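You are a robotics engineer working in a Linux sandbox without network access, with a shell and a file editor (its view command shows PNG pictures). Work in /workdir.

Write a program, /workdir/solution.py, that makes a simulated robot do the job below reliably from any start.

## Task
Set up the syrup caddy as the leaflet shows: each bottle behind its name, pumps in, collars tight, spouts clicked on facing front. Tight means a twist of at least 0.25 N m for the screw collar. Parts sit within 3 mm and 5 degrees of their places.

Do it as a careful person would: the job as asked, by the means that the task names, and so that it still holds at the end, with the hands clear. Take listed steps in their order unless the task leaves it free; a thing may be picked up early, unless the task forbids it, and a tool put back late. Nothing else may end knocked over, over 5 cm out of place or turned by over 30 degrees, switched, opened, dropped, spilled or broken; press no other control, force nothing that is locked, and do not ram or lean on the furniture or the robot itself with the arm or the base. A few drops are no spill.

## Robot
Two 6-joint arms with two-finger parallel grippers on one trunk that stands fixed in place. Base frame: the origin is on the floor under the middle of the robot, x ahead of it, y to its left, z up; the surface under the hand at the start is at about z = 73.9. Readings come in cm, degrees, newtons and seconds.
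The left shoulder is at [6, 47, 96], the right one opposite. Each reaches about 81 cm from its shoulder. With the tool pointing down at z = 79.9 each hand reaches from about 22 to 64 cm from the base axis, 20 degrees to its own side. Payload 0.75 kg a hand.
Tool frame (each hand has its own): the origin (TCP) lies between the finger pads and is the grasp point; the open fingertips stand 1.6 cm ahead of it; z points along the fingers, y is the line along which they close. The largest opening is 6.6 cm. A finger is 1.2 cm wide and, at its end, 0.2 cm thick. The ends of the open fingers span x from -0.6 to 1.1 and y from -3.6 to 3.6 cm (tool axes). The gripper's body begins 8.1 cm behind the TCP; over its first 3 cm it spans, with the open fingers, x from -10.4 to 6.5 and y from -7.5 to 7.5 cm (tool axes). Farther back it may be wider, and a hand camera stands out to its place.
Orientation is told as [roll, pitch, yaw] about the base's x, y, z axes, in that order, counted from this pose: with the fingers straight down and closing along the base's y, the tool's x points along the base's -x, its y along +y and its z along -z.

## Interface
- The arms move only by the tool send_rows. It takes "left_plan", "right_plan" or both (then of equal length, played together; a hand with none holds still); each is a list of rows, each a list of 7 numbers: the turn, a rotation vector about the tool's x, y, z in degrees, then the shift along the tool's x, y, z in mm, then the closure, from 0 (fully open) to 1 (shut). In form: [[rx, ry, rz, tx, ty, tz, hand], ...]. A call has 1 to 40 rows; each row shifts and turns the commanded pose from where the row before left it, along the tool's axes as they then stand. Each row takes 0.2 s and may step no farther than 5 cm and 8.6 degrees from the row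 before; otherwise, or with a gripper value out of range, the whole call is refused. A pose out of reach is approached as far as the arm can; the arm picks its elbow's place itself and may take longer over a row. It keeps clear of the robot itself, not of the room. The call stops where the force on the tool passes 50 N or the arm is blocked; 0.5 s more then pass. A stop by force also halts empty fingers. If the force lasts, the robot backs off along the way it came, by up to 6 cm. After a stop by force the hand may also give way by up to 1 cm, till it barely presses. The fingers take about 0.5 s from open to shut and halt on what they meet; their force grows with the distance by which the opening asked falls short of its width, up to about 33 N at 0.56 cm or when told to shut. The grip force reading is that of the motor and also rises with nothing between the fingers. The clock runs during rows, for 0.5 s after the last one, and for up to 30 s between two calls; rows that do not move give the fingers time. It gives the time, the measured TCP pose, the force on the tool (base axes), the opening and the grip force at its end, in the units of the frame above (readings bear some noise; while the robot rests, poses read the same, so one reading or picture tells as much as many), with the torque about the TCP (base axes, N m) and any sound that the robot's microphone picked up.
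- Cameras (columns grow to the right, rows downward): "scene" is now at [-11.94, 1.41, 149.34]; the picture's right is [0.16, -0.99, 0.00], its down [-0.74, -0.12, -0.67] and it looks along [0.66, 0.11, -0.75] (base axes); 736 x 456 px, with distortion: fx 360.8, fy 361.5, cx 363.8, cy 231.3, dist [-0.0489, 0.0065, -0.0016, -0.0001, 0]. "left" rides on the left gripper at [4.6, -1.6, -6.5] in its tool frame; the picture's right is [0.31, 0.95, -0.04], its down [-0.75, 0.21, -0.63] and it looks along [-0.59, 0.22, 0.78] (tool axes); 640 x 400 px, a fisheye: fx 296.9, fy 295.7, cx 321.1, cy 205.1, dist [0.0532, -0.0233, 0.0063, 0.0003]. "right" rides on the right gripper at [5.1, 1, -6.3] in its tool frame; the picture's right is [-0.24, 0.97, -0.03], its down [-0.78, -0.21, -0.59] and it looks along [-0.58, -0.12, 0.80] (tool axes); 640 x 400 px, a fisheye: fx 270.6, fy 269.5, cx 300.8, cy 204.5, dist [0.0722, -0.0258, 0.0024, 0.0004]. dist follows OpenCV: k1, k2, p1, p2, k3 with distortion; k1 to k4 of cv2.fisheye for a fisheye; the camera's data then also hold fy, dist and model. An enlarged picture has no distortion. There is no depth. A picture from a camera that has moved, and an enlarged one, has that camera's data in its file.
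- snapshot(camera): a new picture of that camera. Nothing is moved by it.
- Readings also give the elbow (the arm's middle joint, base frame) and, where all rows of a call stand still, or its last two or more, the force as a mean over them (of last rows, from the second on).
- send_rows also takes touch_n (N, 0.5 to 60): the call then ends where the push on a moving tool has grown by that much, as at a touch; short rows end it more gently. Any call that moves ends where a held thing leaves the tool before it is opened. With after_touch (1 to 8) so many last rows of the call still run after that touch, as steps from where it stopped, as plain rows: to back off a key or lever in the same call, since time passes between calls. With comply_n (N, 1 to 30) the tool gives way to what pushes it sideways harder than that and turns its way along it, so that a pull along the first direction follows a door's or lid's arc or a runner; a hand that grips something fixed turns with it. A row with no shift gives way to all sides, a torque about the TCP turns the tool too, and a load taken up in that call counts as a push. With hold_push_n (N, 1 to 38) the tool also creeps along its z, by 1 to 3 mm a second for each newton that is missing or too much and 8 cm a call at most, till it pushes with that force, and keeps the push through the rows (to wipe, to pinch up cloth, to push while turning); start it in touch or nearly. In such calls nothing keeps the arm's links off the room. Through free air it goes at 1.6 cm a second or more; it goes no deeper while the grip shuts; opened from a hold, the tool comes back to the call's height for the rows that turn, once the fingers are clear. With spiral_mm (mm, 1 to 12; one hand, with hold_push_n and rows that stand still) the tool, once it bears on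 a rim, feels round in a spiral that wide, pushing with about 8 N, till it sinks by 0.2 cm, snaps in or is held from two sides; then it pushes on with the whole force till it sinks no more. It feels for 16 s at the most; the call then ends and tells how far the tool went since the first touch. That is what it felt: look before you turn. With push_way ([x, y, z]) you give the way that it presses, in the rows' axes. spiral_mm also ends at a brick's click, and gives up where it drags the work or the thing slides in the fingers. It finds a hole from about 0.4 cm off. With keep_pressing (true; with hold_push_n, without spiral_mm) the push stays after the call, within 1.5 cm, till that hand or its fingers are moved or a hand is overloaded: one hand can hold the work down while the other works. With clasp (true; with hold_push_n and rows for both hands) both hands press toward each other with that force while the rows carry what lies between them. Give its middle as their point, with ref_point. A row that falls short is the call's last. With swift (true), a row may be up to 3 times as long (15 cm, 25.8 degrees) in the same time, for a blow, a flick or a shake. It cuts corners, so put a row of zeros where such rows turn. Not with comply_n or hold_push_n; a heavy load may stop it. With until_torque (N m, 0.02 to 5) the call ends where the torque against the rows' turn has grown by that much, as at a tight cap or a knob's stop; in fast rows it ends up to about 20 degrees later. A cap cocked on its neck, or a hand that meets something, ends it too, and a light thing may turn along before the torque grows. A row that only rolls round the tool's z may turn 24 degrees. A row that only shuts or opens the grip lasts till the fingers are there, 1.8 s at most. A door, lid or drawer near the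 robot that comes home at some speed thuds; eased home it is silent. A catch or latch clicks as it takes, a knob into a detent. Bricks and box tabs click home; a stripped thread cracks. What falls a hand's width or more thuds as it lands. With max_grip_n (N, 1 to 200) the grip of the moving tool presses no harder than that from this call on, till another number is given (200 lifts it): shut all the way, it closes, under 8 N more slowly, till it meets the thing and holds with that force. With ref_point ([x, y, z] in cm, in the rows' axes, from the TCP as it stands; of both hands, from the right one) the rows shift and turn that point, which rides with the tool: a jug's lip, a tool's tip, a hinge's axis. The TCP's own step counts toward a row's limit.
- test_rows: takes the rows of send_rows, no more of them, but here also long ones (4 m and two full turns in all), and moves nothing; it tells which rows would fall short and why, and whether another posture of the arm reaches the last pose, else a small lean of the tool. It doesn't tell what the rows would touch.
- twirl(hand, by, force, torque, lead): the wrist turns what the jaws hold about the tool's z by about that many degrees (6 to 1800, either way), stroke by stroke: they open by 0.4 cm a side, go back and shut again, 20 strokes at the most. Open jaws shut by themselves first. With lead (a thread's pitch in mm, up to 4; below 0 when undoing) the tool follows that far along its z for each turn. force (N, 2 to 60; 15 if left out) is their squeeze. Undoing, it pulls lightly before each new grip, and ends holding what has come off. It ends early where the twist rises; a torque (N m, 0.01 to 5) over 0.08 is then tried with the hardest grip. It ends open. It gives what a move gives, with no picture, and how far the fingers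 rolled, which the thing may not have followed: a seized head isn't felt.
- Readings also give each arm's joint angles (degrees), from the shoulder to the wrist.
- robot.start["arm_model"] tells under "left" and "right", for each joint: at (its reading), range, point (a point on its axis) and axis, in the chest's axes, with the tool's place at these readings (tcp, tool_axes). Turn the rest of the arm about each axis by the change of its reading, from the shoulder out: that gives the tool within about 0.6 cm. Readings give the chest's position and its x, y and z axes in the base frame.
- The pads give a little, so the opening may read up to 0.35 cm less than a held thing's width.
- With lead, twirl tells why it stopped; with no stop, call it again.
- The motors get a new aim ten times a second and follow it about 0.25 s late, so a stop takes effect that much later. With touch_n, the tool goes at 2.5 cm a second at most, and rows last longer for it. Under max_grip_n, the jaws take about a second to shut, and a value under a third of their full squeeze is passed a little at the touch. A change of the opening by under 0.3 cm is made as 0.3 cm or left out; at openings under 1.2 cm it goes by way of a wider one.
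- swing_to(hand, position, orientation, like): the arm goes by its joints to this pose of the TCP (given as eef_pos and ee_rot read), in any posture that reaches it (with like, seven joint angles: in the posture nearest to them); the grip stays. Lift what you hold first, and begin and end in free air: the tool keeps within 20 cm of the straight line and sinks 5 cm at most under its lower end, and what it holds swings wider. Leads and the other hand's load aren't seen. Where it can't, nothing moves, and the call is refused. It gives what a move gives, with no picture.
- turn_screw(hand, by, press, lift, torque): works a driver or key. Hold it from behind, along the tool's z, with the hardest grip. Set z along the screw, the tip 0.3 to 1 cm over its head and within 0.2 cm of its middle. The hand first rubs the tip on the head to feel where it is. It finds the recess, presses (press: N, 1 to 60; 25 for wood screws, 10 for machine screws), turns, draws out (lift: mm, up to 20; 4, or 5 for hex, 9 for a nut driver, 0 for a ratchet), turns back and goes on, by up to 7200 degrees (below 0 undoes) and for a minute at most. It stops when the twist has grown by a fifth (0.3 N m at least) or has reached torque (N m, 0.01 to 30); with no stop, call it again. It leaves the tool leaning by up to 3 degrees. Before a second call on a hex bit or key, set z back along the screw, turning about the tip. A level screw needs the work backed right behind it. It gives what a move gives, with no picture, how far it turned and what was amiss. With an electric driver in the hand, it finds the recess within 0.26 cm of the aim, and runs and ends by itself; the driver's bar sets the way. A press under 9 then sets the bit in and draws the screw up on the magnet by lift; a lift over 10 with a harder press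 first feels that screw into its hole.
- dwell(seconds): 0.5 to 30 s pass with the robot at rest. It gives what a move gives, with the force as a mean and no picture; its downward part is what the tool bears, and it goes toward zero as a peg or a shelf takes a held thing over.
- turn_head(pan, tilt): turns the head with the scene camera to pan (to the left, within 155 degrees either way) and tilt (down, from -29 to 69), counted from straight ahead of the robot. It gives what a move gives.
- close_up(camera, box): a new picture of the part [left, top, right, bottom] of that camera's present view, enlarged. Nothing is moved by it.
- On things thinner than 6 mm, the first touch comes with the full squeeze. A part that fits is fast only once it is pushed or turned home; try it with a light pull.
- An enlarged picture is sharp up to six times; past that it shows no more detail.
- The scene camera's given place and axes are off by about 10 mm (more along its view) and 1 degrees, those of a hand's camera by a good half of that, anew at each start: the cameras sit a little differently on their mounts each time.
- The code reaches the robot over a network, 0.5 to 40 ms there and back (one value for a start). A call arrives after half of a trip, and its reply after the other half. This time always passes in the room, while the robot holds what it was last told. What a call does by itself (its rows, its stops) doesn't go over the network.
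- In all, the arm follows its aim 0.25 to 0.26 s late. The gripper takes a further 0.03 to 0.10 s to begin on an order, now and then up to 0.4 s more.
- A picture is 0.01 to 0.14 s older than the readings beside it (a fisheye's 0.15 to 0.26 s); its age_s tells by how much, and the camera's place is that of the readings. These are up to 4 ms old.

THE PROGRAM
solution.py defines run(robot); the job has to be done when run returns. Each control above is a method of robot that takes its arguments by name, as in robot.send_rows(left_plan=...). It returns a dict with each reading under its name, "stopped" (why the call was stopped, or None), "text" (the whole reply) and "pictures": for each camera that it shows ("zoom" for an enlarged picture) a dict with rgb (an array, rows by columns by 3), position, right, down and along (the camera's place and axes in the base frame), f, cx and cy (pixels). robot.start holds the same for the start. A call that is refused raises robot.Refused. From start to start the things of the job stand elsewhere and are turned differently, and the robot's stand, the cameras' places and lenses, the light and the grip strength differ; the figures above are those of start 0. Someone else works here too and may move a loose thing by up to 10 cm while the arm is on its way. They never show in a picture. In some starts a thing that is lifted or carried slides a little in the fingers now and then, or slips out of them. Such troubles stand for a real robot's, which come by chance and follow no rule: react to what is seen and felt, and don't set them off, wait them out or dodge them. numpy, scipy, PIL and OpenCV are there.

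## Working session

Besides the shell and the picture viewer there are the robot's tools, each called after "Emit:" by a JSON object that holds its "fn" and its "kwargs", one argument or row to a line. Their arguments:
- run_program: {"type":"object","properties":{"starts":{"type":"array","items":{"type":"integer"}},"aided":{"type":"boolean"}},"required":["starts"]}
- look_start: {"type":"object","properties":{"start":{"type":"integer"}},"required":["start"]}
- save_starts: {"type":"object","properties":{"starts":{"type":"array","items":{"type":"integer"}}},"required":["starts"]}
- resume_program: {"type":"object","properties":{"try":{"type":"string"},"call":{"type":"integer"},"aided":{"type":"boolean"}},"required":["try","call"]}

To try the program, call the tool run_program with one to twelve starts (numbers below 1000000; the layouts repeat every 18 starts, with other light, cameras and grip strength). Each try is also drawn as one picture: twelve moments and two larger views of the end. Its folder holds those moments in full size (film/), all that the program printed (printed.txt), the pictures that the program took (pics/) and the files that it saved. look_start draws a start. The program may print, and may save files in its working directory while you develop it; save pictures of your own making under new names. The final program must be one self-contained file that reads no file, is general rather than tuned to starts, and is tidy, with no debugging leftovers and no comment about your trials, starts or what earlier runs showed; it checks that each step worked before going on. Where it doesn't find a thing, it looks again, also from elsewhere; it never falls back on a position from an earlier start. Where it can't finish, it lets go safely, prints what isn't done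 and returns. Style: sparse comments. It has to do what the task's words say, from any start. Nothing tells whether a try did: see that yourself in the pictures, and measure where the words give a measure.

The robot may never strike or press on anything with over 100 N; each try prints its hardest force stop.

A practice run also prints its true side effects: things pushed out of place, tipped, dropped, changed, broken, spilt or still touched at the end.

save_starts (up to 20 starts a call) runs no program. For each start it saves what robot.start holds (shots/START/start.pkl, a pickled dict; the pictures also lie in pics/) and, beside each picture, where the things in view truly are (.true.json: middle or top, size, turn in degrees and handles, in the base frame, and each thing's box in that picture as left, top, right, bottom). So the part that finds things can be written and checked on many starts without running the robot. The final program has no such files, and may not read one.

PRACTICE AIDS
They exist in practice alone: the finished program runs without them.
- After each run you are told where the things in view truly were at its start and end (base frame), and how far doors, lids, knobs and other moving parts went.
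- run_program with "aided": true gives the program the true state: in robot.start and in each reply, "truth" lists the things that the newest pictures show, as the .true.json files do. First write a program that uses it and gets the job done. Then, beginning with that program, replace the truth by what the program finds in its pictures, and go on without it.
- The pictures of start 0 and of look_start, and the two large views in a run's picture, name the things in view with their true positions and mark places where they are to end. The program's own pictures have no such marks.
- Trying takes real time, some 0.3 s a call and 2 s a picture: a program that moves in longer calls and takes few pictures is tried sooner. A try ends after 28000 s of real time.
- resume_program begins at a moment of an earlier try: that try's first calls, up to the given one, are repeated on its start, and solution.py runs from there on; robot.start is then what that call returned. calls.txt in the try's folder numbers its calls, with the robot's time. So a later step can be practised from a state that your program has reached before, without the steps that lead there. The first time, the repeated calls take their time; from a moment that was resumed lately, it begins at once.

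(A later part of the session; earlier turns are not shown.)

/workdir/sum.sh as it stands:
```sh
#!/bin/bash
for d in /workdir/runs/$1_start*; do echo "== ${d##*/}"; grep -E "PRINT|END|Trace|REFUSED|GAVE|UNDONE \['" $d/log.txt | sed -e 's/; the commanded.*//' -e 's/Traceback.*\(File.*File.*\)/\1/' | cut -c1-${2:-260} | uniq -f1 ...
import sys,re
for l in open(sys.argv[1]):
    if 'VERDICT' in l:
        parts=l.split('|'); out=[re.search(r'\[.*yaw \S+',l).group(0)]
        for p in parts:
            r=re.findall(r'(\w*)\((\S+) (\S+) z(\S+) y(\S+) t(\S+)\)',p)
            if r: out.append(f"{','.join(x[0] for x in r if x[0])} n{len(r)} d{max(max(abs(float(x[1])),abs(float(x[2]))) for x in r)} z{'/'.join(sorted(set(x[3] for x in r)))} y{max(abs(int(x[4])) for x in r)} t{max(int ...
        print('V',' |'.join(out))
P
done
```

Emit:
{"fn": "run_program", "kwargs": {
  "starts": [221,228,230,231,232,233,234,235,237,238],
  "aided": true
}}

```text
start 221: the program ran to its end; ended at 1745 s after 1057 calls; force stops 0; side effects: none; picture: runs/035_start221/film.png
truly, at the start (base frame, cm): syrup caddy middle [54.0, -10.2, 76.3], turned -72.0 degrees; palm sugar syrup bottle middle [50.0, 17.7, 80.2], turned -151.0 degrees; syrup pump middle [60.4, -33.0, 81.5], turned 53.0 degrees; rose syrup bottle middle [53.4, 25.8, 80.2], turned -110.0 degrees; syrup pump middle [59.9, -38.7, 81.5], turned -96.0 degrees; melon syrup bottle middle [47.8, 11.0, 80.2], turned 67.0 degrees; syrup pump middle [59.4, -44.4, 81.5], turned -28.0 degrees; screw collar middle [56.3, -32.4, 75.5], turned 21.0 degrees; pump spout middle [48.8, -32.5, 75.9], turned 83.0 degrees; screw collar middle [52.2, -38.9, 75.5], turned -78.0 degrees; pump spout middle [46.5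, -37.6, 75.9], turned -169.0 degrees; screw collar middle [53.3, -45.8, 75.5], turned 147.0 degrees; pump spout middle [48.3, -43.0, 75.9], turned 121.0 degrees; bottle board middle [51.0, 18.0, 74.5], turned -103.0 degrees; pump stand middle [53.6, -38.2, 79.2], turned -95.0 degrees
truly, at the end (base frame, cm): syrup caddy middle [30.2, -7.9, 76.3], turned -90.0 degrees; palm sugar syrup bottle middle [30.2, -0.5, 80.3], turned 179.0 degrees; syrup pump middle [30.3, -15.3, 82.9], turned 91.0 degrees; rose syrup bottle middle [30.2, -7.9, 80.3], turned 179.0 degrees; syrup pump middle [30.2, -8.0, 82.9], turned -61.0 degrees; melon syrup bottle middle [30.2, -15.3, 80.3], turned 178.0 degrees; syrup pump middle [30.2, -0.5, 82.9], turned 28.0 degrees; screw collar middle [30.2, -15.3, 85.5], turned -111.0 degrees; pump spout middle [28.9, -15.3, 89.4], turned -89.0 degrees; screw collar middle [30.2, -0.5, 85.5], turned 127.0 degrees; pump spout middle [28.8, -0.5, 89.4], turned -89.0 degrees; screw collar middle [30.2, -7.9, 85.5], turned 27.0 degrees; pump spout middle [28.8, -8.0, 89.4], turned -90.0 degrees; napkin middle [45.9, 43.3, 75.8], its own corners [[46.2, 41.4, 73.9], [50.6, 34.3, 75.0], [48.4, 32.6, 73.9], [34.8, 51.2, 74.0]], 31% lying open; pump stand middle [53.6, -38.1, 79.2], turned -95.0 degrees

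start 228: the program ran to its end; ended at 1572 s after 974 calls; force stops 0; side effects: none; picture: runs/035_start228/film.png
truly, at the start (base frame, cm): syrup caddy middle [53.5, -2.8, 77.1], turned -88.0 degrees; palm sugar syrup bottle middle [52.5, 25.5, 81.0], turned 106.0 degrees; syrup pump middle [65.2, -23.3, 82.4], turned -116.0 degrees; melon syrup bottle middle [49.5, 30.9, 81.0], turned 15.0 degrees; syrup pump middle [64.4, -29.0, 82.4], turned 19.0 degrees; rose syrup bottle middle [52.3, 16.9, 81.0], turned -146.0 degrees; syrup pump middle [63.5, -34.6, 82.4], turned -85.0 degrees; screw collar middle [60.0, -21.6, 76.3], turned 113.0 degrees; pump spout middle [53.1, -18.6, 76.7], turned 155.0 degrees; screw collar middle [58.5, -26.8, 76.3], turned -41.0 degrees; pump spout middle [52.2, -26.2, 76.7], turned 74.0 degrees; screw collar middle [57.6, -34.6, 76.3], turned 123.0 degrees; pump spout middle [52.5, -31.4, 76.7], turned 90.0 degrees; pump stand middle [58.2, -28.0, 80.1], turned -99.0 degrees; bottle board middle [51.6, 25.2, 75.3], turned -75.0 degrees
truly, at the end (base frame, cm): syrup caddy middle [30.5, -8.0, 77.1], turned -91.0 degrees; palm sugar syrup bottle middle [30.6, -0.7, 81.2], turned 88.0 degrees; syrup pump middle [30.4, -15.4, 83.7], turned -77.0 degrees; melon syrup bottle middle [30.5, -8.0, 81.2], turned -2.0 degrees; syrup pump middle [30.5, -8.0, 83.7], turned 56.0 degrees; rose syrup bottle middle [30.4, -15.4, 81.2], turned -2.0 degrees; syrup pump middle [30.5, -0.7, 83.7], turned -27.0 degrees; screw collar middle [30.4, -15.4, 86.4], turned 132.0 degrees; pump spout middle [29.0, -15.4, 90.2], turned -91.0 degrees; screw collar middle [30.5, -8.0, 86.4], turned -27.0 degrees; pump spout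 middle [29.1, -0.7, 90.2], turned -90.0 degrees; screw collar middle [30.6, -0.7, 86.4], turned 144.0 degrees; pump spout middle [29.1, -8.0, 90.2], turned -90.0 degrees; napkin middle [45.9, 51.2, 76.7], its own corners [[46.2, 49.4, 74.8], [51.0, 42.5, 75.8], [48.8, 40.6, 74.8], [34.4, 58.6, 74.8]], 31% lying open

start 230: the program ran to its end; ended at 1547 s after 972 calls; force stops 0; side effects: none; picture: runs/035_start230/film.png
truly, at the start (base frame, cm): syrup caddy middle [52.0, -11.3, 76.9], turned -86.0 degrees; palm sugar syrup bottle middle [50.2, 25.4, 80.9], turned 78.0 degrees; syrup pump middle [61.3, -34.8, 82.4], turned 63.0 degrees; melon syrup bottle middle [51.0, 17.8, 80.9], turned -46.0 degrees; syrup pump middle [59.6, -40.5, 82.4], turned 80.0 degrees; rose syrup bottle middle [51.3, 9.1, 80.9], turned 177.0 degrees; syrup pump middle [57.9, -46.2, 82.4], turned -126.0 degrees; screw collar middle [56.7, -32.8, 76.0], turned -32.0 degrees; pump spout middle [49.6, -32.7, 76.5], turned 75.0 degrees; screw collar middle [52.7, -40.8, 76.0], turned 129.0 degrees; pump spout middle [47.0, -37.5, 76.5], turned -159.0 degrees; screw collar middle [52.4, -46.0, 76.0], turned 120.0 degrees; pump spout middle [44.4, -44.0, 76.5], turned 71.0 degrees; pump stand middle [53.3, -38.6, 79.9], turned -107.0 degrees; bottle board middle [50.1, 16.6, 75.0], turned -88.0 degrees
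truly, at the end (base frame, cm): syrup caddy middle [31.7, -8.0, 76.9], turned -90.0 degrees; palm sugar syrup bottle middle [31.7, -0.2, 81.1], turned 0.0 degrees; syrup pump middle [31.6, -15.8, 83.8], turned 93.0 degrees; melon syrup bottle middle [31.6, -8.0, 81.1], turned -91.0 degrees; syrup pump middle [31.6, -8.0, 83.8], turned 154.0 degrees; rose syrup bottle middle [31.7, -15.8, 81.1], turned -180.0 degrees; syrup pump middle [31.6, -0.2, 83.8], turned -68.0 degrees; screw collar middle [31.7, -15.8, 86.5], turned 15.0 degrees; pump spout middle [30.1, -15.9, 90.6], turned -89.0 degrees; screw collar middle [31.6, -8.0, 86.5], turned -169.0 degrees; pump spout middle [30.1, -8.0, 90.6], turned -90.0 degrees; screw collar middle [31.7, -0.2, 86.5], turned 164.0 degrees; pump spout middle [30.2, -0.2, 90.6], turned -88.0 degrees; napkin middle [47.3, 42.4, 76.3], its own corners [[47.5, 40.6, 74.4], [51.9, 33.4, 75.5], [49.6, 31.7, 74.4], [36.3, 50.4, 74.5]], 31% lying open; pump stand middle [53.4, -38.4, 79.9], turned -106.0 degrees

start 231: the program ran to its end; ended at 1449 s after 915 calls; force stops 0; side effects: none; picture: runs/035_start231/film.png
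truly, at the start (base frame, cm): syrup caddy middle [56.7, -4.7, 77.3], turned -93.0 degrees; rose syrup bottle middle [53.8, 24.3, 81.6], turned -105.0 degrees; syrup pump middle [64.7, -24.6, 83.2], turned 168.0 degrees; melon syrup bottle middle [58.3, 31.0, 81.6], turned 171.0 degrees; syrup pump middle [64.8, -30.9, 83.2], turned 30.0 degrees; palm sugar syrup bottle middle [54.4, 16.5, 81.6], turned 173.0 degrees; syrup pump middle [64.9, -37.2, 83.2], turned 143.0 degrees; screw collar middle [58.4, -23.2, 76.4], turned -65.0 degrees; pump spout middle [51.8, -23.1, 76.9], turned 96.0 degrees; screw collar middle [56.2, -31.8, 76.4], turned 4.0 degrees; pump spout middle [49.7, -31.2, 76.9], turned -170.0 degrees; screw collar middle [58.9, -39.2, 76.4], turned -104.0 degrees; pump spout middle [50.9, -39.3, 76.9], turned 106.0 degrees; napkin middle [51.3, 49.3, 76.7], its own corners [[51.6, 47.5, 74.8], [55.9, 40.3, 75.8], [53.6, 38.6, 74.8], [40.3, 57.3, 74.8]], 31% lying open; pump stand middle [57.9, -31.0, 80.6], turned -89.0 degrees
truly, at the end (base frame, cm): syrup caddy middle [30.8, -8.4, 77.3], turned -91.0 degrees; rose syrup bottle middle [31.0, -0.1, 81.9], turned 178.0 degrees; syrup pump middle [31.0, -0.2, 84.6], turned -134.0 degrees; melon syrup bottle middle [30.8, -8.4, 81.9], turned 87.0 degrees; syrup pump middle [30.8, -8.3, 84.6], turned 87.0 degrees; palm sugar syrup bottle middle [30.6, -16.5, 81.9], turned 178.0 degrees; syrup pump middle [30.6, -16.6, 84.6], turned -175.0 degrees; screw collar middle [30.8, -8.4, 87.6], turned 8.0 degrees; pump spout middle [29.0, -16.6, 91.8], turned -91.0 degrees; screw collar middle [31.0, -0.1, 87.6], turned 79.0 degrees; pump spout middle [29.2, -8.3, 91.8], turned -91.0 degrees; screw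 collar middle [30.6, -16.5, 87.6], turned 5.0 degrees; pump spout middle [29.4, -0.1, 91.8], turned -92.0 degrees; napkin middle [51.3, 49.3, 76.7], its own corners [[51.6, 47.5, 74.8], [55.9, 40.3, 75.8], [53.6, 38.6, 74.8], [40.3, 57.3, 74.8]], 31% lying open

start 232: the program ran to its end; ended at 1550 s after 976 calls; force stops 0; side effects: none; picture: runs/035_start232/film.png
truly, at the start (base frame, cm): syrup caddy middle [59.7, -6.2, 76.8], turned -80.0 degrees; palm sugar syrup bottle middle [51.4, 16.4, 80.9], turned 68.0 degrees; syrup pump middle [65.7, -27.6, 82.4], turned -99.0 degrees; melon syrup bottle middle [55.5, 29.5, 80.9], turned 110.0 degrees; syrup pump middle [64.9, -33.5, 82.4], turned -32.0 degrees; rose syrup bottle middle [52.6, 22.4, 80.9], turned 159.0 degrees; syrup pump middle [64.0, -39.5, 82.4], turned -166.0 degrees; screw collar middle [60.7, -26.4, 76.0], turned -118.0 degrees; pump spout middle [53.2, -25.7, 76.4], turned -102.0 degrees; screw collar middle [59.7, -32.1, 76.0], turned -4.0 degrees; pump spout middle [51.8, -30.6, 76.4], turned 7.0 degrees; screw collar middle [56.3, -38.5, 76.0], turned -158.0 degrees; pump spout middle [51.5, -38.6, 76.4], turned -153.0 degrees; pump stand middle [58.3, -32.6, 79.9], turned -98.0 degrees; bottle board middle [52.6, 22.4, 74.9], turned -112.0 degrees
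truly, at the end (base frame, cm): syrup caddy middle [30.2, -7.7, 76.8], turned -91.0 degrees; palm sugar syrup bottle middle [29.9, -15.6, 81.1], turned -1.0 degrees; syrup pump middle [30.0, -15.5, 83.8], turned -67.0 degrees; melon syrup bottle middle [30.2, -7.7, 81.1], turned 88.0 degrees; syrup pump middle [30.1, -7.7, 83.8], turned 6.0 degrees; rose syrup bottle middle [30.3, 0.2, 81.1], turned 89.0 degrees; syrup pump middle [30.3, 0.3, 83.8], turned -114.0 degrees; screw collar middle [29.9, -15.6, 86.6], turned -123.0 degrees; pump spout middle [28.5, -15.5, 90.7], turned -91.0 degrees; screw collar middle [30.2, -7.7, 86.6], turned -19.0 degrees; pump spout middle [28.8, 0.3, 90.7], turned -90.0 degrees; screw collar middle [30.3, 0.2, 86.6], turned 143.0 degrees; pump spout middle [28.6, -7.7, 90.7], turned -90.0 degrees; napkin middle [48.6, 47.4, 76.2], its own corners [[48.9, 45.6, 74.4], [53.6, 38.6, 75.4], [51.4, 36.8, 74.4], [37.2, 54.9, 74.4]], 31% lying open

start 233: the program ran to its end; ended at 829 s after 561 calls; force stops 0; side effects: none; picture: runs/035_start233/film.png
truly, at the start (base frame, cm): syrup caddy middle [55.7, -6.6, 76.2], turned -70.0 degrees; rose syrup bottle middle [53.9, 26.5, 80.2], turned -119.0 degrees; syrup pump middle [63.8, -26.0, 81.6], turned -13.0 degrees; palm sugar syrup bottle middle [51.2, 19.9, 80.2], turned 91.0 degrees; syrup pump middle [63.6, -31.8, 81.6], turned 144.0 degrees; melon syrup bottle middle [52.6, 13.7, 80.2], turned 6.0 degrees; syrup pump middle [63.3, -37.7, 81.6], turned 28.0 degrees; screw collar middle [58.8, -25.5, 75.4], turned -27.0 degrees; pump spout middle [51.6, -25.5, 75.8], turned 118.0 degrees; screw collar middle [56.4, -31.4, 75.4], turned 41.0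 degrees; pump spout middle [52.2, -31.8, 75.8], turned 158.0 degrees; screw collar middle [56.6, -36.3, 75.4], turned -128.0 degrees; pump spout middle [50.8, -38.3, 75.8], turned 72.0 degrees; pump stand middle [57.1, -31.6, 79.2], turned -92.0 degrees; bottle board middle [53.5, 20.0, 74.4], turned -84.0 degrees
truly, at the end (base frame, cm): syrup caddy middle [30.7, -27.3, 76.2], turned -93.0 degrees; rose syrup bottle middle [53.9, 26.5, 80.2], turned -119.0 degrees; syrup pump middle [63.8, -26.0, 81.6], turned -13.0 degrees; palm sugar syrup bottle middle [53.1, 19.8, 77.0], turned 96.0 degrees; syrup pump middle [63.6, -31.8, 81.6], turned 144.0 degrees; melon syrup bottle middle [44.0, -2.7, 79.4], turned 0.0 degrees; syrup pump middle [63.3, -37.7, 81.6], turned 28.0 degrees; screw collar middle [58.8, -25.5, 75.4], turned -27.0 degrees; pump spout middle [51.6, -25.5, 75.8], turned 118.0 degrees; screw collar middle [56.4, -31.4, 75.4], turned 41.0 degrees; pump spout middle [52.2, -31.8, 75.8], turned 158.0 degrees; screw collar middle [56.6, -36.3, 75.4], turned -128.0 degrees; pump spout middle [50.8, -38.3, 75.8], turned 72.0 degrees; napkin middle [50.4, 50.0, 75.7], its own corners [[50.6, 48.2, 73.8], [54.9, 41.0, 74.8], [52.6, 39.3, 73.8], [39.5, 58.2, 73.8]], 31% lying open

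start 234: the program ran to its end; ended at 1546 s after 970 calls; force stops 0; side effects: none; picture: runs/035_start234/film.png
truly, at the start (base frame, cm): syrup caddy middle [51.6, -4.4, 76.5], turned -90.0 degrees; melon syrup bottle middle [49.7, 23.1, 80.9], turned -85.0 degrees; syrup pump middle [60.3, -24.0, 82.4], turned 9.0 degrees; rose syrup bottle middle [52.0, 15.7, 80.9], turned 84.0 degrees; syrup pump middle [61.4, -30.4, 82.4], turned -93.0 degrees; palm sugar syrup bottle middle [49.8, 31.8, 80.9], turned 54.0 degrees; syrup pump middle [62.4, -36.7, 82.4], turned -59.0 degrees; screw collar middle [55.1, -26.0, 75.6], turned -57.0 degrees; pump spout middle [47.2, -27.7, 76.1], turned -94.0 degrees; screw collar middle [55.2, -32.9, 75.6], turned 162.0 degrees; pump spout middle [47.6, -31.8, 76.1], turned 105.0 degrees; screw collar middle [56.9, -38.8, 75.6], turned 49.0 degrees; pump spout middle [47.1, -39.8, 76.1], turned 30.0 degrees; pump stand middle [54.4, -31.5, 79.8], turned -80.0 degrees; bottle board middle [51.5, 23.9, 74.5], turned -78.0 degrees
truly, at the end (base frame, cm): syrup caddy middle [31.1, -7.0, 76.5], turned -90.0 degrees; melon syrup bottle middle [31.1, 1.3, 81.1], turned -91.0 degrees; syrup pump middle [31.1, 1.3, 83.9], turned 50.0 degrees; rose syrup bottle middle [31.1, -7.0, 81.1], turned 88.0 degrees; syrup pump middle [31.2, -6.9, 83.9], turned -53.0 degrees; palm sugar syrup bottle middle [31.1, -15.3, 81.1], turned 0.0 degrees; syrup pump middle [31.2, -15.3, 83.9], turned -23.0 degrees; screw collar middle [31.1, 1.3, 86.9], turned -32.0 degrees; pump spout middle [29.6, -15.3, 91.3], turned -90.0 degrees; screw collar middle [31.1, -7.0, 86.9], turned -169.0 degrees; pump spout middle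 [29.5, 1.3, 91.3], turned -90.0 degrees; screw collar middle [31.1, -15.3, 86.9], turned 41.0 degrees; pump spout middle [29.6, -7.0, 91.3], turned -89.0 degrees; napkin middle [47.8, 49.6, 75.8], its own corners [[48.1, 47.8, 73.9], [52.5, 40.6, 74.9], [50.2, 38.9, 73.9], [36.7, 57.6, 73.9]], 31% lying open

start 235: the program ran to its end; ended at 1477 s after 935 calls; force stops 0; side effects: none; picture: runs/035_start235/film.png
truly, at the start (base frame, cm): syrup caddy middle [54.5, -9.9, 76.3], turned -71.0 degrees; rose syrup bottle middle [56.9, 11.7, 80.5], turned 0.0 degrees; syrup pump middle [64.2, -32.3, 82.0], turned -114.0 degrees; melon syrup bottle middle [58.3, 26.5, 80.5], turned -180.0 degrees; syrup pump middle [63.0, -38.4, 82.0], turned -97.0 degrees; palm sugar syrup bottle middle [55.1, 19.8, 80.5], turned 93.0 degrees; syrup pump middle [61.8, -44.5, 82.0], turned 50.0 degrees; screw collar middle [59.2, -31.1, 75.4], turned -67.0 degrees; pump spout middle [50.9, -30.5, 75.9], turned 68.0 degrees; screw collar middle [59.0, -35.9, 75.4], turned -9.0 degrees; pump spout middle [48.2, -36.2, 75.9], turned 153.0 degrees; screw collar middle [55.4, -41.9, 75.4], turned 169.0 degrees; pump spout middle [49.0, -41.9, 75.9], turned 88.0 degrees; bottle board middle [56.4, 19.6, 74.3], turned -98.0 degrees; pump stand middle [56.3, -37.1, 79.5], turned -101.0 degrees
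truly, at the end (base frame, cm): syrup caddy middle [30.9, -7.8, 76.3], turned -90.0 degrees; rose syrup bottle middle [30.8, 0.2, 80.7], turned -1.0 degrees; syrup pump middle [30.9, -15.9, 83.5], turned -76.0 degrees; melon syrup bottle middle [30.8, -7.9, 80.7], turned 89.0 degrees; syrup pump middle [30.8, -7.9, 83.5], turned -54.0 degrees; palm sugar syrup bottle middle [30.9, -15.9, 80.7], turned 89.0 degrees; syrup pump middle [30.7, 0.2, 83.5], turned 106.0 degrees; screw collar middle [30.8, -7.9, 86.4], turned -64.0 degrees; pump spout middle [29.4, -16.0, 90.6], turned -88.0 degrees; screw collar middle [30.9, -15.9, 86.4], turned 5.0 degrees; pump spout middle [29.2, 0.2, 90.6], turned -91.0 degrees; screw collar middle [30.8, 0.2, 86.4], turned 174.0 degrees; pump spout middle [29.3, -7.8, 90.6], turned -92.0 degrees; napkin middle [50.2, 45.1, 75.6], its own corners [[50.4, 43.2, 73.7], [54.6, 36.0, 74.8], [52.2, 34.3, 73.7], [39.4, 53.4, 73.7]], 31% lying open; pump stand middle [56.2, -37.1, 79.5], turned -101.0 degrees

start 237: the program ran to its end; ended at 1459 s after 934 calls; force stops 0; side effects: none; picture: runs/035_start237/film.png
truly, at the start (base frame, cm): syrup caddy middle [52.2, -5.3, 76.4], turned -97.0 degrees; palm sugar syrup bottle middle [54.4, 28.3, 80.8], turned -169.0 degrees; syrup pump middle [61.2, -26.9, 82.4], turned 134.0 degrees; rose syrup bottle middle [54.9, 21.3, 80.8], turned 94.0 degrees; syrup pump middle [61.8, -33.3, 82.4], turned -71.0 degrees; melon syrup bottle middle [56.8, 14.0, 80.8], turned 179.0 degrees; syrup pump middle [62.4, -39.8, 82.4], turned -22.0 degrees; screw collar middle [53.4, -27.0, 75.5], turned -63.0 degrees; pump spout middle [47.3, -26.8, 76.0], turned 149.0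 degrees; screw collar middle [56.4, -32.8, 75.5], turned -151.0 degrees; pump spout middle [47.8, -33.0, 76.0], turned 78.0 degrees; screw collar middle [54.1, -39.7, 75.5], turned -7.0 degrees; pump spout middle [49.3, -38.8, 76.0], turned 157.0 degrees; napkin middle [50.6, 48.0, 75.7], its own corners [[50.8, 46.1, 73.8], [54.8, 38.8, 74.8], [52.5, 37.2, 73.8], [40.0, 56.5, 73.8]], 31% lying open; pump stand middle [54.7, -34.0, 79.7], turned -85.0 degrees
truly, at the end (base frame, cm): syrup caddy middle [30.4, -7.7, 76.4], turned -91.0 degrees; palm sugar syrup bottle middle [30.6, 0.7, 81.0], turned 177.0 degrees; syrup pump middle [30.5, 0.6, 83.9], turned -170.0 degrees; rose syrup bottle middle [30.4, -7.7, 81.0], turned 89.0 degrees; syrup pump middle [30.4, -7.7, 83.9], turned -39.0 degrees; melon syrup bottle middle [30.3, -16.1, 81.0], turned 89.0 degrees; syrup pump middle [30.2, -16.1, 83.9], turned 37.0 degrees; screw collar middle [30.6, 0.7, 86.9], turned 17.0 degrees; pump spout middle [28.8, -7.6, 91.2], turned -91.0 degrees; screw collar middle [30.3, -16.1, 86.9], turned -69.0 degrees; pump spout middle [28.9, 0.6, 91.2], turned -90.0 degrees; screw collar middle [30.4, -7.7, 86.9], turned 54.0 degrees; pump spout middle [28.6, -16.1, 91.2], turned -91.0 degrees; napkin middle [50.6, 48.0, 75.7], its own corners [[50.8, 46.1, 73.8], [54.8, 38.8, 74.8], [52.5, 37.2, 73.8], [40.0, 56.5, 73.8]], 31% lying open

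start 238: the program ran to its end; ended at 1381 s after 889 calls; force stops 0; side effects: none; picture: runs/035_start238/film.png
truly, at the start (base frame, cm): syrup caddy middle [49.5, -3.0, 75.6], turned -100.0 degrees; palm sugar syrup bottle middle [52.3, 23.8, 79.8], turned 30.0 degrees; syrup pump middle [55.8, -24.3, 81.4], turned 95.0 degrees; melon syrup bottle middle [50.4, 31.1, 79.8], turned 92.0 degrees; syrup pump middle [57.8, -30.2, 81.4], turned -4.0 degrees; rose syrup bottle middle [55.1, 16.7, 79.8], turned 22.0 degrees; syrup pump middle [59.7, -36.1, 81.4], turned -102.0 degrees; screw collar middle [50.7, -25.1, 74.8], turned 158.0 degrees; pump spout middle [43.9, -27.7, 75.2], turned 116.0 degrees; screw collar middle [53.2, -31.5, 74.8], turned -129.0 degrees; pump spout middle [45.9, -33.3, 75.2], turned 154.0 degrees; screw collar middle [54.6, -39.9, 74.8], turned 21.0 degrees; pump spout middle [47.3, -40.2, 75.2], turned 70.0 degrees; pump stand middle [51.3, -32.4, 78.9], turned -72.0 degrees; bottle board middle [52.9, 23.9, 73.6], turned -80.0 degrees
truly, at the end (base frame, cm): syrup caddy middle [31.3, -8.0, 75.6], turned -90.0 degrees; palm sugar syrup bottle middle [31.5, 0.2, 80.1], turned -1.0 degrees; syrup pump middle [31.4, 0.2, 82.8], turned 122.0 degrees; melon syrup bottle middle [31.4, -7.9, 80.1], turned 88.0 degrees; syrup pump middle [31.3, -7.9, 82.8], turned 30.0 degrees; rose syrup bottle middle [31.3, -16.0, 80.1], turned -2.0 degrees; syrup pump middle [31.2, -16.1, 82.8], turned -90.0 degrees; screw collar middle [31.5, 0.2, 85.7], turned -43.0 degrees; pump spout middle [29.8, 0.2, 90.0], turned -91.0 degrees; screw collar middle [31.4, -7.9, 85.7], turned 15.0 degrees; pump spout middle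 [29.8, -7.9, 90.0], turned -91.0 degrees; screw collar middle [31.3, -16.0, 85.7], turned 130.0 degrees; pump spout middle [29.7, -16.1, 90.0], turned -90.0 degrees; napkin middle [49.0, 49.6, 75.0], its own corners [[49.2, 47.8, 73.1], [53.1, 40.4, 74.1], [50.7, 38.8, 73.1], [38.5, 58.2, 73.1]], 31% lying open; pump stand middle [51.4, -32.3, 78.9], turned -71.0 degrees
```

```bash
cd /workdir && ls && ./sum.sh 035 200 8 | head -120
```

```text
dev
ed.py
ex.sh
fin.sh
lay.py
mk.sh
mont.py
old
pics
rolls.sh
runs
shots
solution.py
src
start0
stat.py
sum.sh
t.py
t2.py
t3.py
t4.py
== 035_start221
168 PRINT FORCED SLIP bottle [43.88 0.97 77.39] yaw 83.0 lean 2.9
172 PRINT now [([50.0, 17.7, 80.2], 0), ([53.4, 25.8, 80.2], 0), ([40.4, 7.7, 76.9], 90)]
172 PRINT add_part: the held thing left the tool
284 PRINT FORCED SLIP bottle [36.67 -14.63 80.69] yaw 81.8 lean 1.1
288 PRINT now [([50.0, 17.7, 80.2], 0), ([30.3, -7.8, 80.4], 0), ([45.6, -16.3, 76.3], 90)]
288 PRINT add_part: the held thing left the tool
1057 END real 2180.42 cpu 169.56
V [30.2 -7.9 73.9] yaw 0.0 |melo,rose,palm n3 d0.0 z0.95 y2 t0 | n3 d0.1 z12.50 y0 t0 | n3 d0.0 z11.36 y0 t0 | n3 d0.1 z15.05 y1 t0
== 035_start228
163 PRINT FORCED SLIP bottle [30.51 -5.7 82.3 ] yaw 0.7 lean 0.2
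167 PRINT now [([52.5, 25.5, 81.0], 0), ([31.4, -5.9, 85.0], 0), ([52.3, 16.9, 81.0], 0)]
167 PRINT add_part: the held thing left the tool
241 PRINT FORCED SLIP bottle [44.81 2.83 78.71] yaw -11.4 lean 4.6
245 PRINT now [([52.5, 25.6, 81.0], 0), ([30.6, -8.1, 81.2], 0), ([45.3, 10.9, 77.1], 90)]
245 PRINT add_part: the held thing left the tool
974 END real 1874.89 cpu 123.35
V [30.5 -8. 74.7] yaw -1.0 |rose,melo,palm n3 d0.1 z1.05 y1 t0 | n3 d0.1 z12.61 y0 t0 | n3 d0.1 z11.47 y0 t0 | n3 d0.1 z15.05 y1 t0
== 035_start230
972 END real 1922.11 cpu 100.43
V [31.7 -8. 74.4] yaw 0.0 |rose,melo,palm n3 d0.1 z1.01 y1 t0 | n3 d0.1 z12.63 y0 t0 | n3 d0.1 z11.39 y0 t0 | n3 d0.1 z15.02 y2 t0
== 035_start231
915 END real 1747.11 cpu 96.65
V [30.8 -8.4 74.7] yaw -1.0 |palm,melo,rose n3 d0.1 z1.05 y2 t0 | n3 d0.1 z12.59 y0 t0 | n3 d0.1 z11.43 y0 t0 | n3 d0.1 z15.05 y1 t0
== 035_start232
976 END real 1930.32 cpu 117.33
V [30.2 -7.7 74.3] yaw -1.0 |palm,melo,rose n3 d0.2 z1.00 y1 t0 | n3 d0.1 z12.55 y0 t0 | n3 d0.2 z11.35 y0 t0 | n3 d0.1 z15.04 y1 t0
== 035_start233
173 PRINT add_part: the seat of the bottle is not where it was seen
226 PRINT add_part: the left arm cannot reach [31. -13. 92.]
6 313 PRINT add_part: the seat of the bottle is not where it was seen
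560 GAVE UP the seat of the bottle is not where it was seen
560 UNDONE ['3 bottles not in the caddy', '3 pumps not in', '3 collars not tight', '3 spouts not clicked on facing front']
561 END real 995.28 cpu 146.43
V [30.7 -27.3 73.7] yaw -3.0 |melo,palm,rose n3 d20.4 z0.10/0.93 y26 t90 | n3 d33.1 z11.23 y0 t0 | n3 d28.0 z0.82 y0 t0 | n3 d21.2 z0.82 y165 t0
== 035_start234
702 PRINT tighten: the right arm was stopped: stopped in row 31 (right hand): the held thing left the tool
970 END real 1908.56 cpu 101.33
V [31.1 -7. 73.9] yaw 0.0 |palm,rose,melo n3 d0.0 z0.94 y2 t0 | n3 d0.1 z12.53 y0 t0 | n3 d0.0 z11.35 y0 t0 | n3 d0.1 z15.01 y1 t0
== 035_start235
935 END real 1840.91 cpu 100.72
V [30.9 -7.8 73.7] yaw 0.0 |palm,melo,rose n3 d0.1 z0.96 y1 t0 | n3 d0.2 z12.60 y0 t0 | n3 d0.1 z11.38 y0 t0 | n3 d0.1 z14.94 y2 t0
== 035_start237
199 PRINT add_part: the left arm was stopped: stopped in row 5 (left hand): the held thing left the tool
934 END real 1840.02 cpu 112.72
V [30.4 -7.7 73.7] yaw -1.0 |melo,rose,palm n3 d0.1 z1.02 y2 t0 | n3 d0.1 z12.60 y0 t0 | n3 d0.1 z11.45 y0 t0 | n3 d0.1 z15.08 y1 t0
== 035_start238
889 END real 1661.41 cpu 99.65
V [31.3 -8. 73. ] yaw 0.0 |rose,melo,palm n3 d0.2 z1.06 y2 t0 | n3 d0.1 z12.60 y0 t0 | n3 d0.2 z11.47 y0 t0 | n3 d0.1 z15.04 y1 t0
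```

```bash
cd /workdir && wc -l src/* && cat ex.sh sum.sh && ls -d */035* 2>/dev/null | head
```

```text
    86 src/10_geom.py
   159 src/20_view.py
   175 src/30_fit.py
   169 src/35_shapes.py
   286 src/40_arm.py
   173 src/50_eyes.py
   210 src/60_world.py
   227 src/70_plan.py
   635 src/80_job.py
     9 src/90_main.py
  2129 total
#!/bin/bash
awk -v a=$2 -v b=$3 '$1>=a && $1<=b' /workdir/runs/$1/log.txt | sed -e 's/ [0-9.]*s$//' -e "s/; the commanded pose.*//" | grep -vE "${5:-^$}" | cut -c1-${4:-230}; echo
#!/bin/bash
for d in /workdir/runs/$1_start*; do echo "== ${d##*/}"; grep -E "PRINT|END|Trace|REFUSED|GAVE|UNDONE \['" $d/log.txt | sed -e 's/; the commanded.*//' -e 's/Traceback.*\(File.*File.*\)/\1/' | cut -c1-${2:-260} | uniq -f1 -c | sed "s#^ *1 ##;s#^ *##" | head -${3:-14}; python - $d/log.txt <<'P'
import sys,re
for l in open(sys.argv[1]):
    if 'VERDICT' in l:
        parts=l.split('|'); out=[re.search(r'\[.*yaw \S+',l).group(0)]
        for p in parts:
            r=re.findall(r'(\w*)\((\S+) (\S+) z(\S+) y(\S+) t(\S+)\)',p)
            if r: out.append(f"{','.join(x[0] for x in r if x[0])} n{len(r)} d{max(max(abs(float(x[1])),abs(float(x[2]))) for x in r)} z{'/'.join(sorted(set(x[3] for x in r)))} y{max(abs(int(x[4])) for x in r)} t{max(int(x[5]) for x in r)}")
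        print('V',' |'.join(out))
P
done
runs/035_start221
runs/035_start228
runs/035_start230
runs/035_start231
runs/035_start232
runs/035_start233
runs/035_start234
runs/035_start235
runs/035_start237
runs/035_start238
```

```bash
cd /workdir && ls runs/035_start233 && ./ex.sh 035_start233 0 175 170 'snapshot|close_up' | head -150
```

```text
bench.pkl
calls.txt
ck_bottle1.pkl
ck_end.pkl
film
film.png
fits.pkl
log.txt
pics
printed.txt
solution.py
7 jaws 4.6 4.6
9 jaws 4.6 4.6
10 FETCH_CADDY
12 confirm caddy True [58.44 -7.51 70.71] yaw 18.8 lean 0.4 | true [55.7 -6.6 73.7] yaw 20 tilt 0 12
12 scan caddy 1 of 1 rests 1 pic 11
13 see new_stance caddy 1 [13] sc 0.80 seen 1.00 x [-0.02 -0. 0.01] [0. 0. 0.] [58.42 -7.51 70.72] yaw 18.8 lean 0.4 | true [55.7 -6.6 73.7] yaw 20 tilt 0
13 calibrate 0.97 73.7 [56.45 -7.71 73.7 ] yaw 18.9 lean 0.0
13 refresh 0 lost []
15 confirm stand True [57.55 -32.72 73.74] yaw -3.2 lean 0.1 15
15 scan stand 1 of 1 rests 1 pic 14
17 confirm pump True [63.67 -32.96 84.86] yaw -0.0 lean 0.6 | true [63.6 -31.8 84.61] yaw 144 tilt 0 17
18 confirm pump True [63.36 -38.78 84.85] yaw -0.0 lean 0.5 | true [63.3 -37.7 84.61] yaw 28 tilt 0 18
19 confirm pump True [63.93 -27.13 84.89] yaw -0.0 lean 0.6 | true [63.8 -26. 84.61] yaw -13 tilt 0 19
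19 scan pump 3 of 3 rests 1 pic 16
21 confirm bottle True [52.35 18.97 74.44] yaw -0.0 lean 0.2 | true [51.2 19.9 74.6] yaw 91 tilt 0 21
22 confirm bottle True [53.7 12.79 74.3 ] yaw 6.3 lean 0.6 | true [52.6 13.7 74.6] yaw 6 tilt 0 22
23 confirm bottle True [55.16 25.6 74.31] yaw 60.2 lean 0.7 | true [53.9 26.5 74.6] yaw -119 tilt 0 23
23 scan bottle 3 of 3 rests 1 pic 20
23 SIGHT_CADDY
28 see sight_caddy caddy 1 [28] sc 0.74 seen 0.85 x [-0.25 1.29 0.55] [1. -2.2 1.5] [56.3 -6.37 74.25] yaw 20.3 lean 2.4 | true [55.7 -6.6 73.7] yaw 20 tilt 0
28 calibrate 0.96 73.62 [55.61 -7.47 73.62] yaw 19.0 lean 0.0
31 see sight_caddy caddy 1 [31] sc 0.68 seen 0.66 x [-0.31 -0.04 -0.25] [-0.3 0.6 0.4] [55.28 -7.52 73.37] yaw 19.4 lean 0.7 | true [55.7 -6.6 73.7] yaw 20 tilt 0
31 calibrate 0.97 73.94 [55.55 -7.5 73.94] yaw 18.8 lean 0.0
34 see sight_caddy caddy 1 [34] sc 0.66 seen 0.67 x [0.04 -0.02 -0.01] [-0.2 -0.3 -0.1] [55.61 -7.54 73.93] yaw 18.7 lean 0.4 | true [55.7 -6.6 73.7] yaw 20 tilt 0
34 calibrate 0.97 73.98 [55.56 -7.48 73.98] yaw 18.8 lean 0.0
38 see caddy_shift caddy 1 [38] sc 0.77 seen 1.00 x [0.02 -0. 0. ] [0. 0. 0.] [55.58 -7.49 73.98] yaw 18.8 lean 0.0 | true [55.7 -6.6 73.7] yaw 20 tilt 0
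39 drag [47.09 -6.74 73.98] yaw 18.8 lean 0.0 [31. -8. 73.98] yaw 0.0 lean 0.0
43 see fetch_caddy caddy 1 [43] sc 0.73 seen 0.63 x [0.05 0.06 0.14] [-0. 0.2 -0. ] [55.6 -7.43 74.13] yaw 18.7 lean 0.2 | true [55.7 -6.6 73.7] yaw 20 tilt 0
46 glide [[5 -4 7] [1 8 -9] [-3 1 2]]
47 jaws 0 2.51
64 glide [[38 -14 14] [19 -37 13] [39 -41 15] [39 -33 15] [8 -2 11] [3 13 12] [-6 15 10] [-14 7 9] [7 6 5] [5 5 9] [13 -4 18] [12 12 22] [-4 9 22] [3 3 22] [17 5 23] [1 1
66 jaws 5.0 5.02
71 see new_stance caddy 1 [71] sc 0.78 seen 1.00 x [-0.7 0.1 0.1] [-0. -0.1 0.2] [30.35 -7.72 74.08] yaw -0.1 lean 0.1 | true [30.4 -7.2 73.7] yaw 1 tilt 0
71 calibrate 0.97 73.99 [30.41 -7.71 73.99] yaw -0.1 lean 0.0
71 SIGHT_CADDY
76 see sight_caddy caddy 1 [76] sc 0.67 seen 0.71 x [0.1 1.34 -0.67] [1.5 1.1 0.3] [30.46 -6.31 73.32] yaw 0.2 lean 1.9 | true [30.4 -7.2 73.7] yaw 1 tilt 0
76 calibrate 0.97 73.97 [30.43 -7.59 73.97] yaw -0.2 lean 0.0
79 see sight_caddy caddy 1 [79] sc 0.73 seen 0.67 x [-0.16 0.29 -0.02] [0.5 -0.1 -0.2] [30.27 -7.28 73.94] yaw -0.4 lean 0.6 | true [30.4 -7.2 73.7] yaw 1 tilt 0
79 calibrate 0.96 74.04 [30.34 -7.49 74.04] yaw -0.2 lean 0.0
82 see sight_caddy caddy 1 [82] sc 0.80 seen 0.90 x [-0.27 0.1 -0.21] [0.2 0.6 -0.2] [30.04 -7.39 73.83] yaw -0.4 lean 0.6 | true [30.4 -7.2 73.7] yaw 1 tilt 0
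82 calibrate 0.96 74.16 [30.28 -7.4 74.16] yaw -0.2 lean 0.0
85 see sight_caddy caddy 1 [85] sc 0.75 seen 0.56 x [0.04 -0.06 -0.01] [-0.2 0. 0.1] [30.32 -7.47 74.15] yaw -0.1 lean 0.2 | true [30.4 -7.2 73.7] yaw 1 tilt 0
85 calibrate 0.96 74.09 [30.28 -7.46 74.09] yaw -0.1 lean 0.0
88 see sight_caddy caddy 1 [88] sc 0.70 seen 0.87 x [0.06 -0.04 0.04] [-0.1 0.4 -0. ] [30.32 -7.5 74.13] yaw -0.1 lean 0.4 | true [30.4 -7.2 73.7] yaw 1 tilt 0
88 calibrate 0.96 74.08 [30.35 -7.52 74.08] yaw -0.2 lean 0.0
91 see sight_caddy caddy 1 [91] sc 0.67 seen 0.98 x [0.01 0.14 -0.02] [0.1 -0.1 -0. ] [30.37 -7.37 74.07] yaw -0.2 lean 0.1 | true [30.4 -7.2 73.7] yaw 1 tilt 0
91 calibrate 0.97 73.95 [30.31 -7.46 73.95] yaw -0.2 lean 0.0
95 see caddy_shift caddy 1 [95] sc 0.79 seen 1.00 x [-0. 0. 0.] [0. 0. 0.] [30.31 -7.45 73.95] yaw -0.2 lean 0.0 | true [30.4 -7.2 73.7] yaw 1 tilt 0
95 SIGHT_CADDY
100 see sight_caddy caddy 1 [100] sc 0.72 seen 0.65 x [0. -0.28 -0.23] [-0.3 -0.3 -0.1] [30.32 -7.75 73.71] yaw -0.3 lean 0.4 | true [30.4 -7.2 73.7] yaw 1 tilt 0
100 calibrate 0.97 73.85 [30.48 -7.41 73.85] yaw 0.0 lean 0.0
103 see sight_caddy caddy 1 [103] sc 0.55 seen 0.73 x [-0.14 -0.01 -0.14] [-0. 0. -0.1] [30.34 -7.42 73.72] yaw -0.1 lean 0.0 | true [30.4 -7.2 73.7] yaw 1 tilt 0
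103 calibrate 0.97 73.71 [30.39 -7.54 73.71] yaw 0.0 lean 0.0
106 see sight_caddy caddy 1 [106] sc 0.69 seen 0.53 x [0.07 0. -0.05] [-0.2 -0.6 -0. ] [30.49 -7.54 73.66] yaw -0.0 lean 0.7 | true [30.4 -7.2 73.7] yaw 1 tilt 0
106 calibrate 0.97 73.71 [30.41 -7.54 73.71] yaw 0.0 lean 0.0
109 see sight_caddy caddy 1 [109] sc 0.60 seen 0.52 x [0.14 -0.05 -0.02] [-0.4 -0.8 -0.1] [30.58 -7.6 73.69] yaw -0.1 lean 0.9 | true [30.4 -7.2 73.7] yaw 1 tilt 0
109 calibrate 0.97 73.7 [30.41 -7.58 73.7 ] yaw 0.1 lean 0.0
112 see sight_caddy caddy 1 [112] sc 0.62 seen 0.60 x [-0.02 -0.02 -0.07] [-0.5 -0. -0.2] [30.38 -7.63 73.63] yaw -0.2 lean 0.5 | true [30.4 -7.2 73.7] yaw 1 tilt 0
112 calibrate 0.97 73.71 [30.4 -7.55 73.71] yaw 0.0 lean 0.0
115 see sight_caddy caddy 1 [115] sc 0.57 seen 0.62 x [-0.04 -0.03 -0.1 ] [-0.2 -0.4 0.1] [30.38 -7.59 73.61] yaw 0.1 lean 0.5 | true [30.4 -7.2 73.7] yaw 1 tilt 0
115 calibrate 0.97 73.68 [30.38 -7.6 73.68] yaw 0.0 lean 0.0
119 see caddy_shift caddy 1 [119] sc 0.79 seen 1.00 x [-0. 0.01 0. ] [0. 0. 0.1] [30.38 -7.58 73.68] yaw 0.1 lean 0.0 | true [30.4 -7.2 73.7] yaw 1 tilt 0
119 refresh 0 lost []
121 confirm stand True [56.74 -32.13 73.68] yaw -3.0 lean 0.0 121
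121 scan stand 1 of 1 rests 1 pic 120
123 confirm bottle True [51.39 19.3 74.43] yaw 0.2 lean 0.3 | true [51.2 19.9 74.6] yaw 91 tilt 0 123
124 confirm bottle True [54.21 25.89 74.29] yaw 60.4 lean 0.6 | true [53.9 26.5 74.6] yaw -119 tilt 0 124
125 confirm bottle True [52.76 13.23 74.26] yaw 7.5 lean 1.2 | true [52.6 13.7 74.6] yaw 6 tilt 0 125
125 scan bottle 3 of 3 rests 1 pic 122
127 confirm pump True [62.55 -38.15 84.72] yaw -0.0 lean 0.6 | true [63.3 -37.7 84.61] yaw 28 tilt 0 127
128 confirm pump True [63.15 -26.56 84.75] yaw -0.0 lean 0.4 | true [63.8 -26. 84.61] yaw -13 tilt 0 128
129 confirm pump True [62.84 -32.36 84.74] yaw -0.0 lean 0.5 | true [63.6 -31.8 84.61] yaw 144 tilt 0 129
129 scan pump 3 of 3 rests 1 pic 126
131 confirm collar True [55.98 -36.77 74.57] yaw -0.0 lean 0.3 | true [56.6 -36.3 74.5] yaw -128 tilt 0 131
132 confirm collar True [58.39 -26.05 74.54] yaw -0.0 lean 0.3 | true [58.8 -25.5 74.5] yaw -27 tilt 0 132
133 confirm collar True [55.92 -31.9 74.54] yaw -0.0 lean 0.2 | true [56.4 -31.4 74.5] yaw 41 tilt 0 133
133 scan collar 3 of 3 rests 1 pic 130
135 confirm spout True [49.03 -38.45 74.3 ] yaw -18.0 lean 1.1 | true [49.42 -37.85 74.5 ] yaw -18 tilt 0 135
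136 confirm spout True [49.97 -26.71 74.33] yaw 27.6 lean 1.3 | true [50.32 -26.18 74.5 ] yaw 28 tilt 0 136
137 confirm spout True [51.2 -33.68 74.34] yaw 77.7 lean 1.6 | true [51.66 -33.14 74.5 ] yaw 68 tilt 0 137
137 scan spout 3 of 3 rests 1 pic 134
138 syrup_colour [47.21 37.83 45.4 ]
139 syrup_colour [78.67 24.88 30.36]
140 syrup_colour [43.86 99.78 47.77]
141 name_colours [46.04 100.83 48.48] [50.1 34.62 31.99] [102.28 33.69 38.52]
141 CHECKPOINT bottle1
141 ADD_PART bottle 1 t 205.4
142 see caddy_shift caddy 1 [142] sc 0.79 seen 1.00 x [-0. 0.02 0. ] [0. 0. 0.1] [30.38 -7.58 73.68] yaw 0.1 lean 0.0 | true [30.4 -7.2 73.7] yaw 1 tilt 0
143 refresh 3 lost []
144 syrup_colour [47.39 37.94 45.34]
145 syrup_colour [78.72 23.92 29.55]
146 syrup_colour [43.87 100.04 48.24]
147 syrup_colour [47.31 37.92 45.31]
149 choose 0.99 left slant 25.0 pick 24.79 place 25.0 burden 8.85 10.24 [30.38 -7.6 74.61] yaw 0.0 lean 0.0
149 TAKE
153 see see_near bottle 1 [153] sc 0.71 seen 1.00 x [0.1 -0.1 -0.07] [-0.1 -0. 0.3] [51.51 19.17 74.36] yaw 0.6 lean 0.1 | true [51.2 19.9 74.6] yaw 91 tilt 0
157 glide [[4 -6 21] [0 -4 1] [0 1 -6]]
157 settle [-0. 0.01 -0.06]
158 jaws 0 2.39
160 see see_held bottle 1 [160] sc 0.59 seen 0.84 x [-0.1 -0.07 0.04] [0.2 0. 0.2] [51.54 18.96 77.37] yaw 0.5 lean 0.3 | true [51.3 19.7 77.6] yaw 91 tilt 0
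160 PUT_ON 1
160 route 21 [[51, 19, 91], [46, 23, 93], [41, 17, 93], [37, 8, 93], [33, -1, 93], [30, -7, 92]]
162 see see_held bottle 1 [162] sc 0.58 seen 0.83 x [0. -0. -0.] [-0.2 0. -0.9] [30.47 -7.52 80.52] yaw 0.7 lean 0.2 | true [30.5 -7.1 80.7] yaw 90 tilt 1
162 see put_on caddy 1 [162] sc 0.74 seen 0.41 x [0.03 0.11 0.03] [0. 0. -0.2] [30.41 -7.49 73.71] yaw -0.1 lean 0.0 | true [30.4 -7.2 73.7] yaw 1 tilt 0
164 settle [-0.01 0.02 0.07]
171 glide [[12 -4 -18] [-15 -4 7] [12 10 -5] [-1 -3 12] [-4 1 -6] [-82 -69 33] [-41 -65 113]]
171 lower False [-0.29 -0.9 1.83] [-2.2 -4.4 4.2]
173 see see_held bottle 1 [173] sc 0.66 seen 0.85 x [-0.01 0.02 0.02] [-1.1 0.4 -1.9] [31.89 -8.9 80.59] yaw 7.5 lean 10.1 | true [31.3 -7.8 80.1] yaw 97 tilt 10
173 see put_on caddy 1 [173] sc 0.21 seen 0.48 x [0.74 -0.01 0. ] [0. 0. 1.2] [31.13 -7.61 73.68] yaw 1.3 lean 0.0 | true [31.7 -11.6 73.7] yaw -2 tilt 0
173 PRINT add_part: the seat of the bottle is not where it was seen
174 SET_DOWN
174 route 19 [[31, -5, 96], [35, 4, 96], [39, 13, 96], [45, 19, 96], [51, 19, 94]]
```

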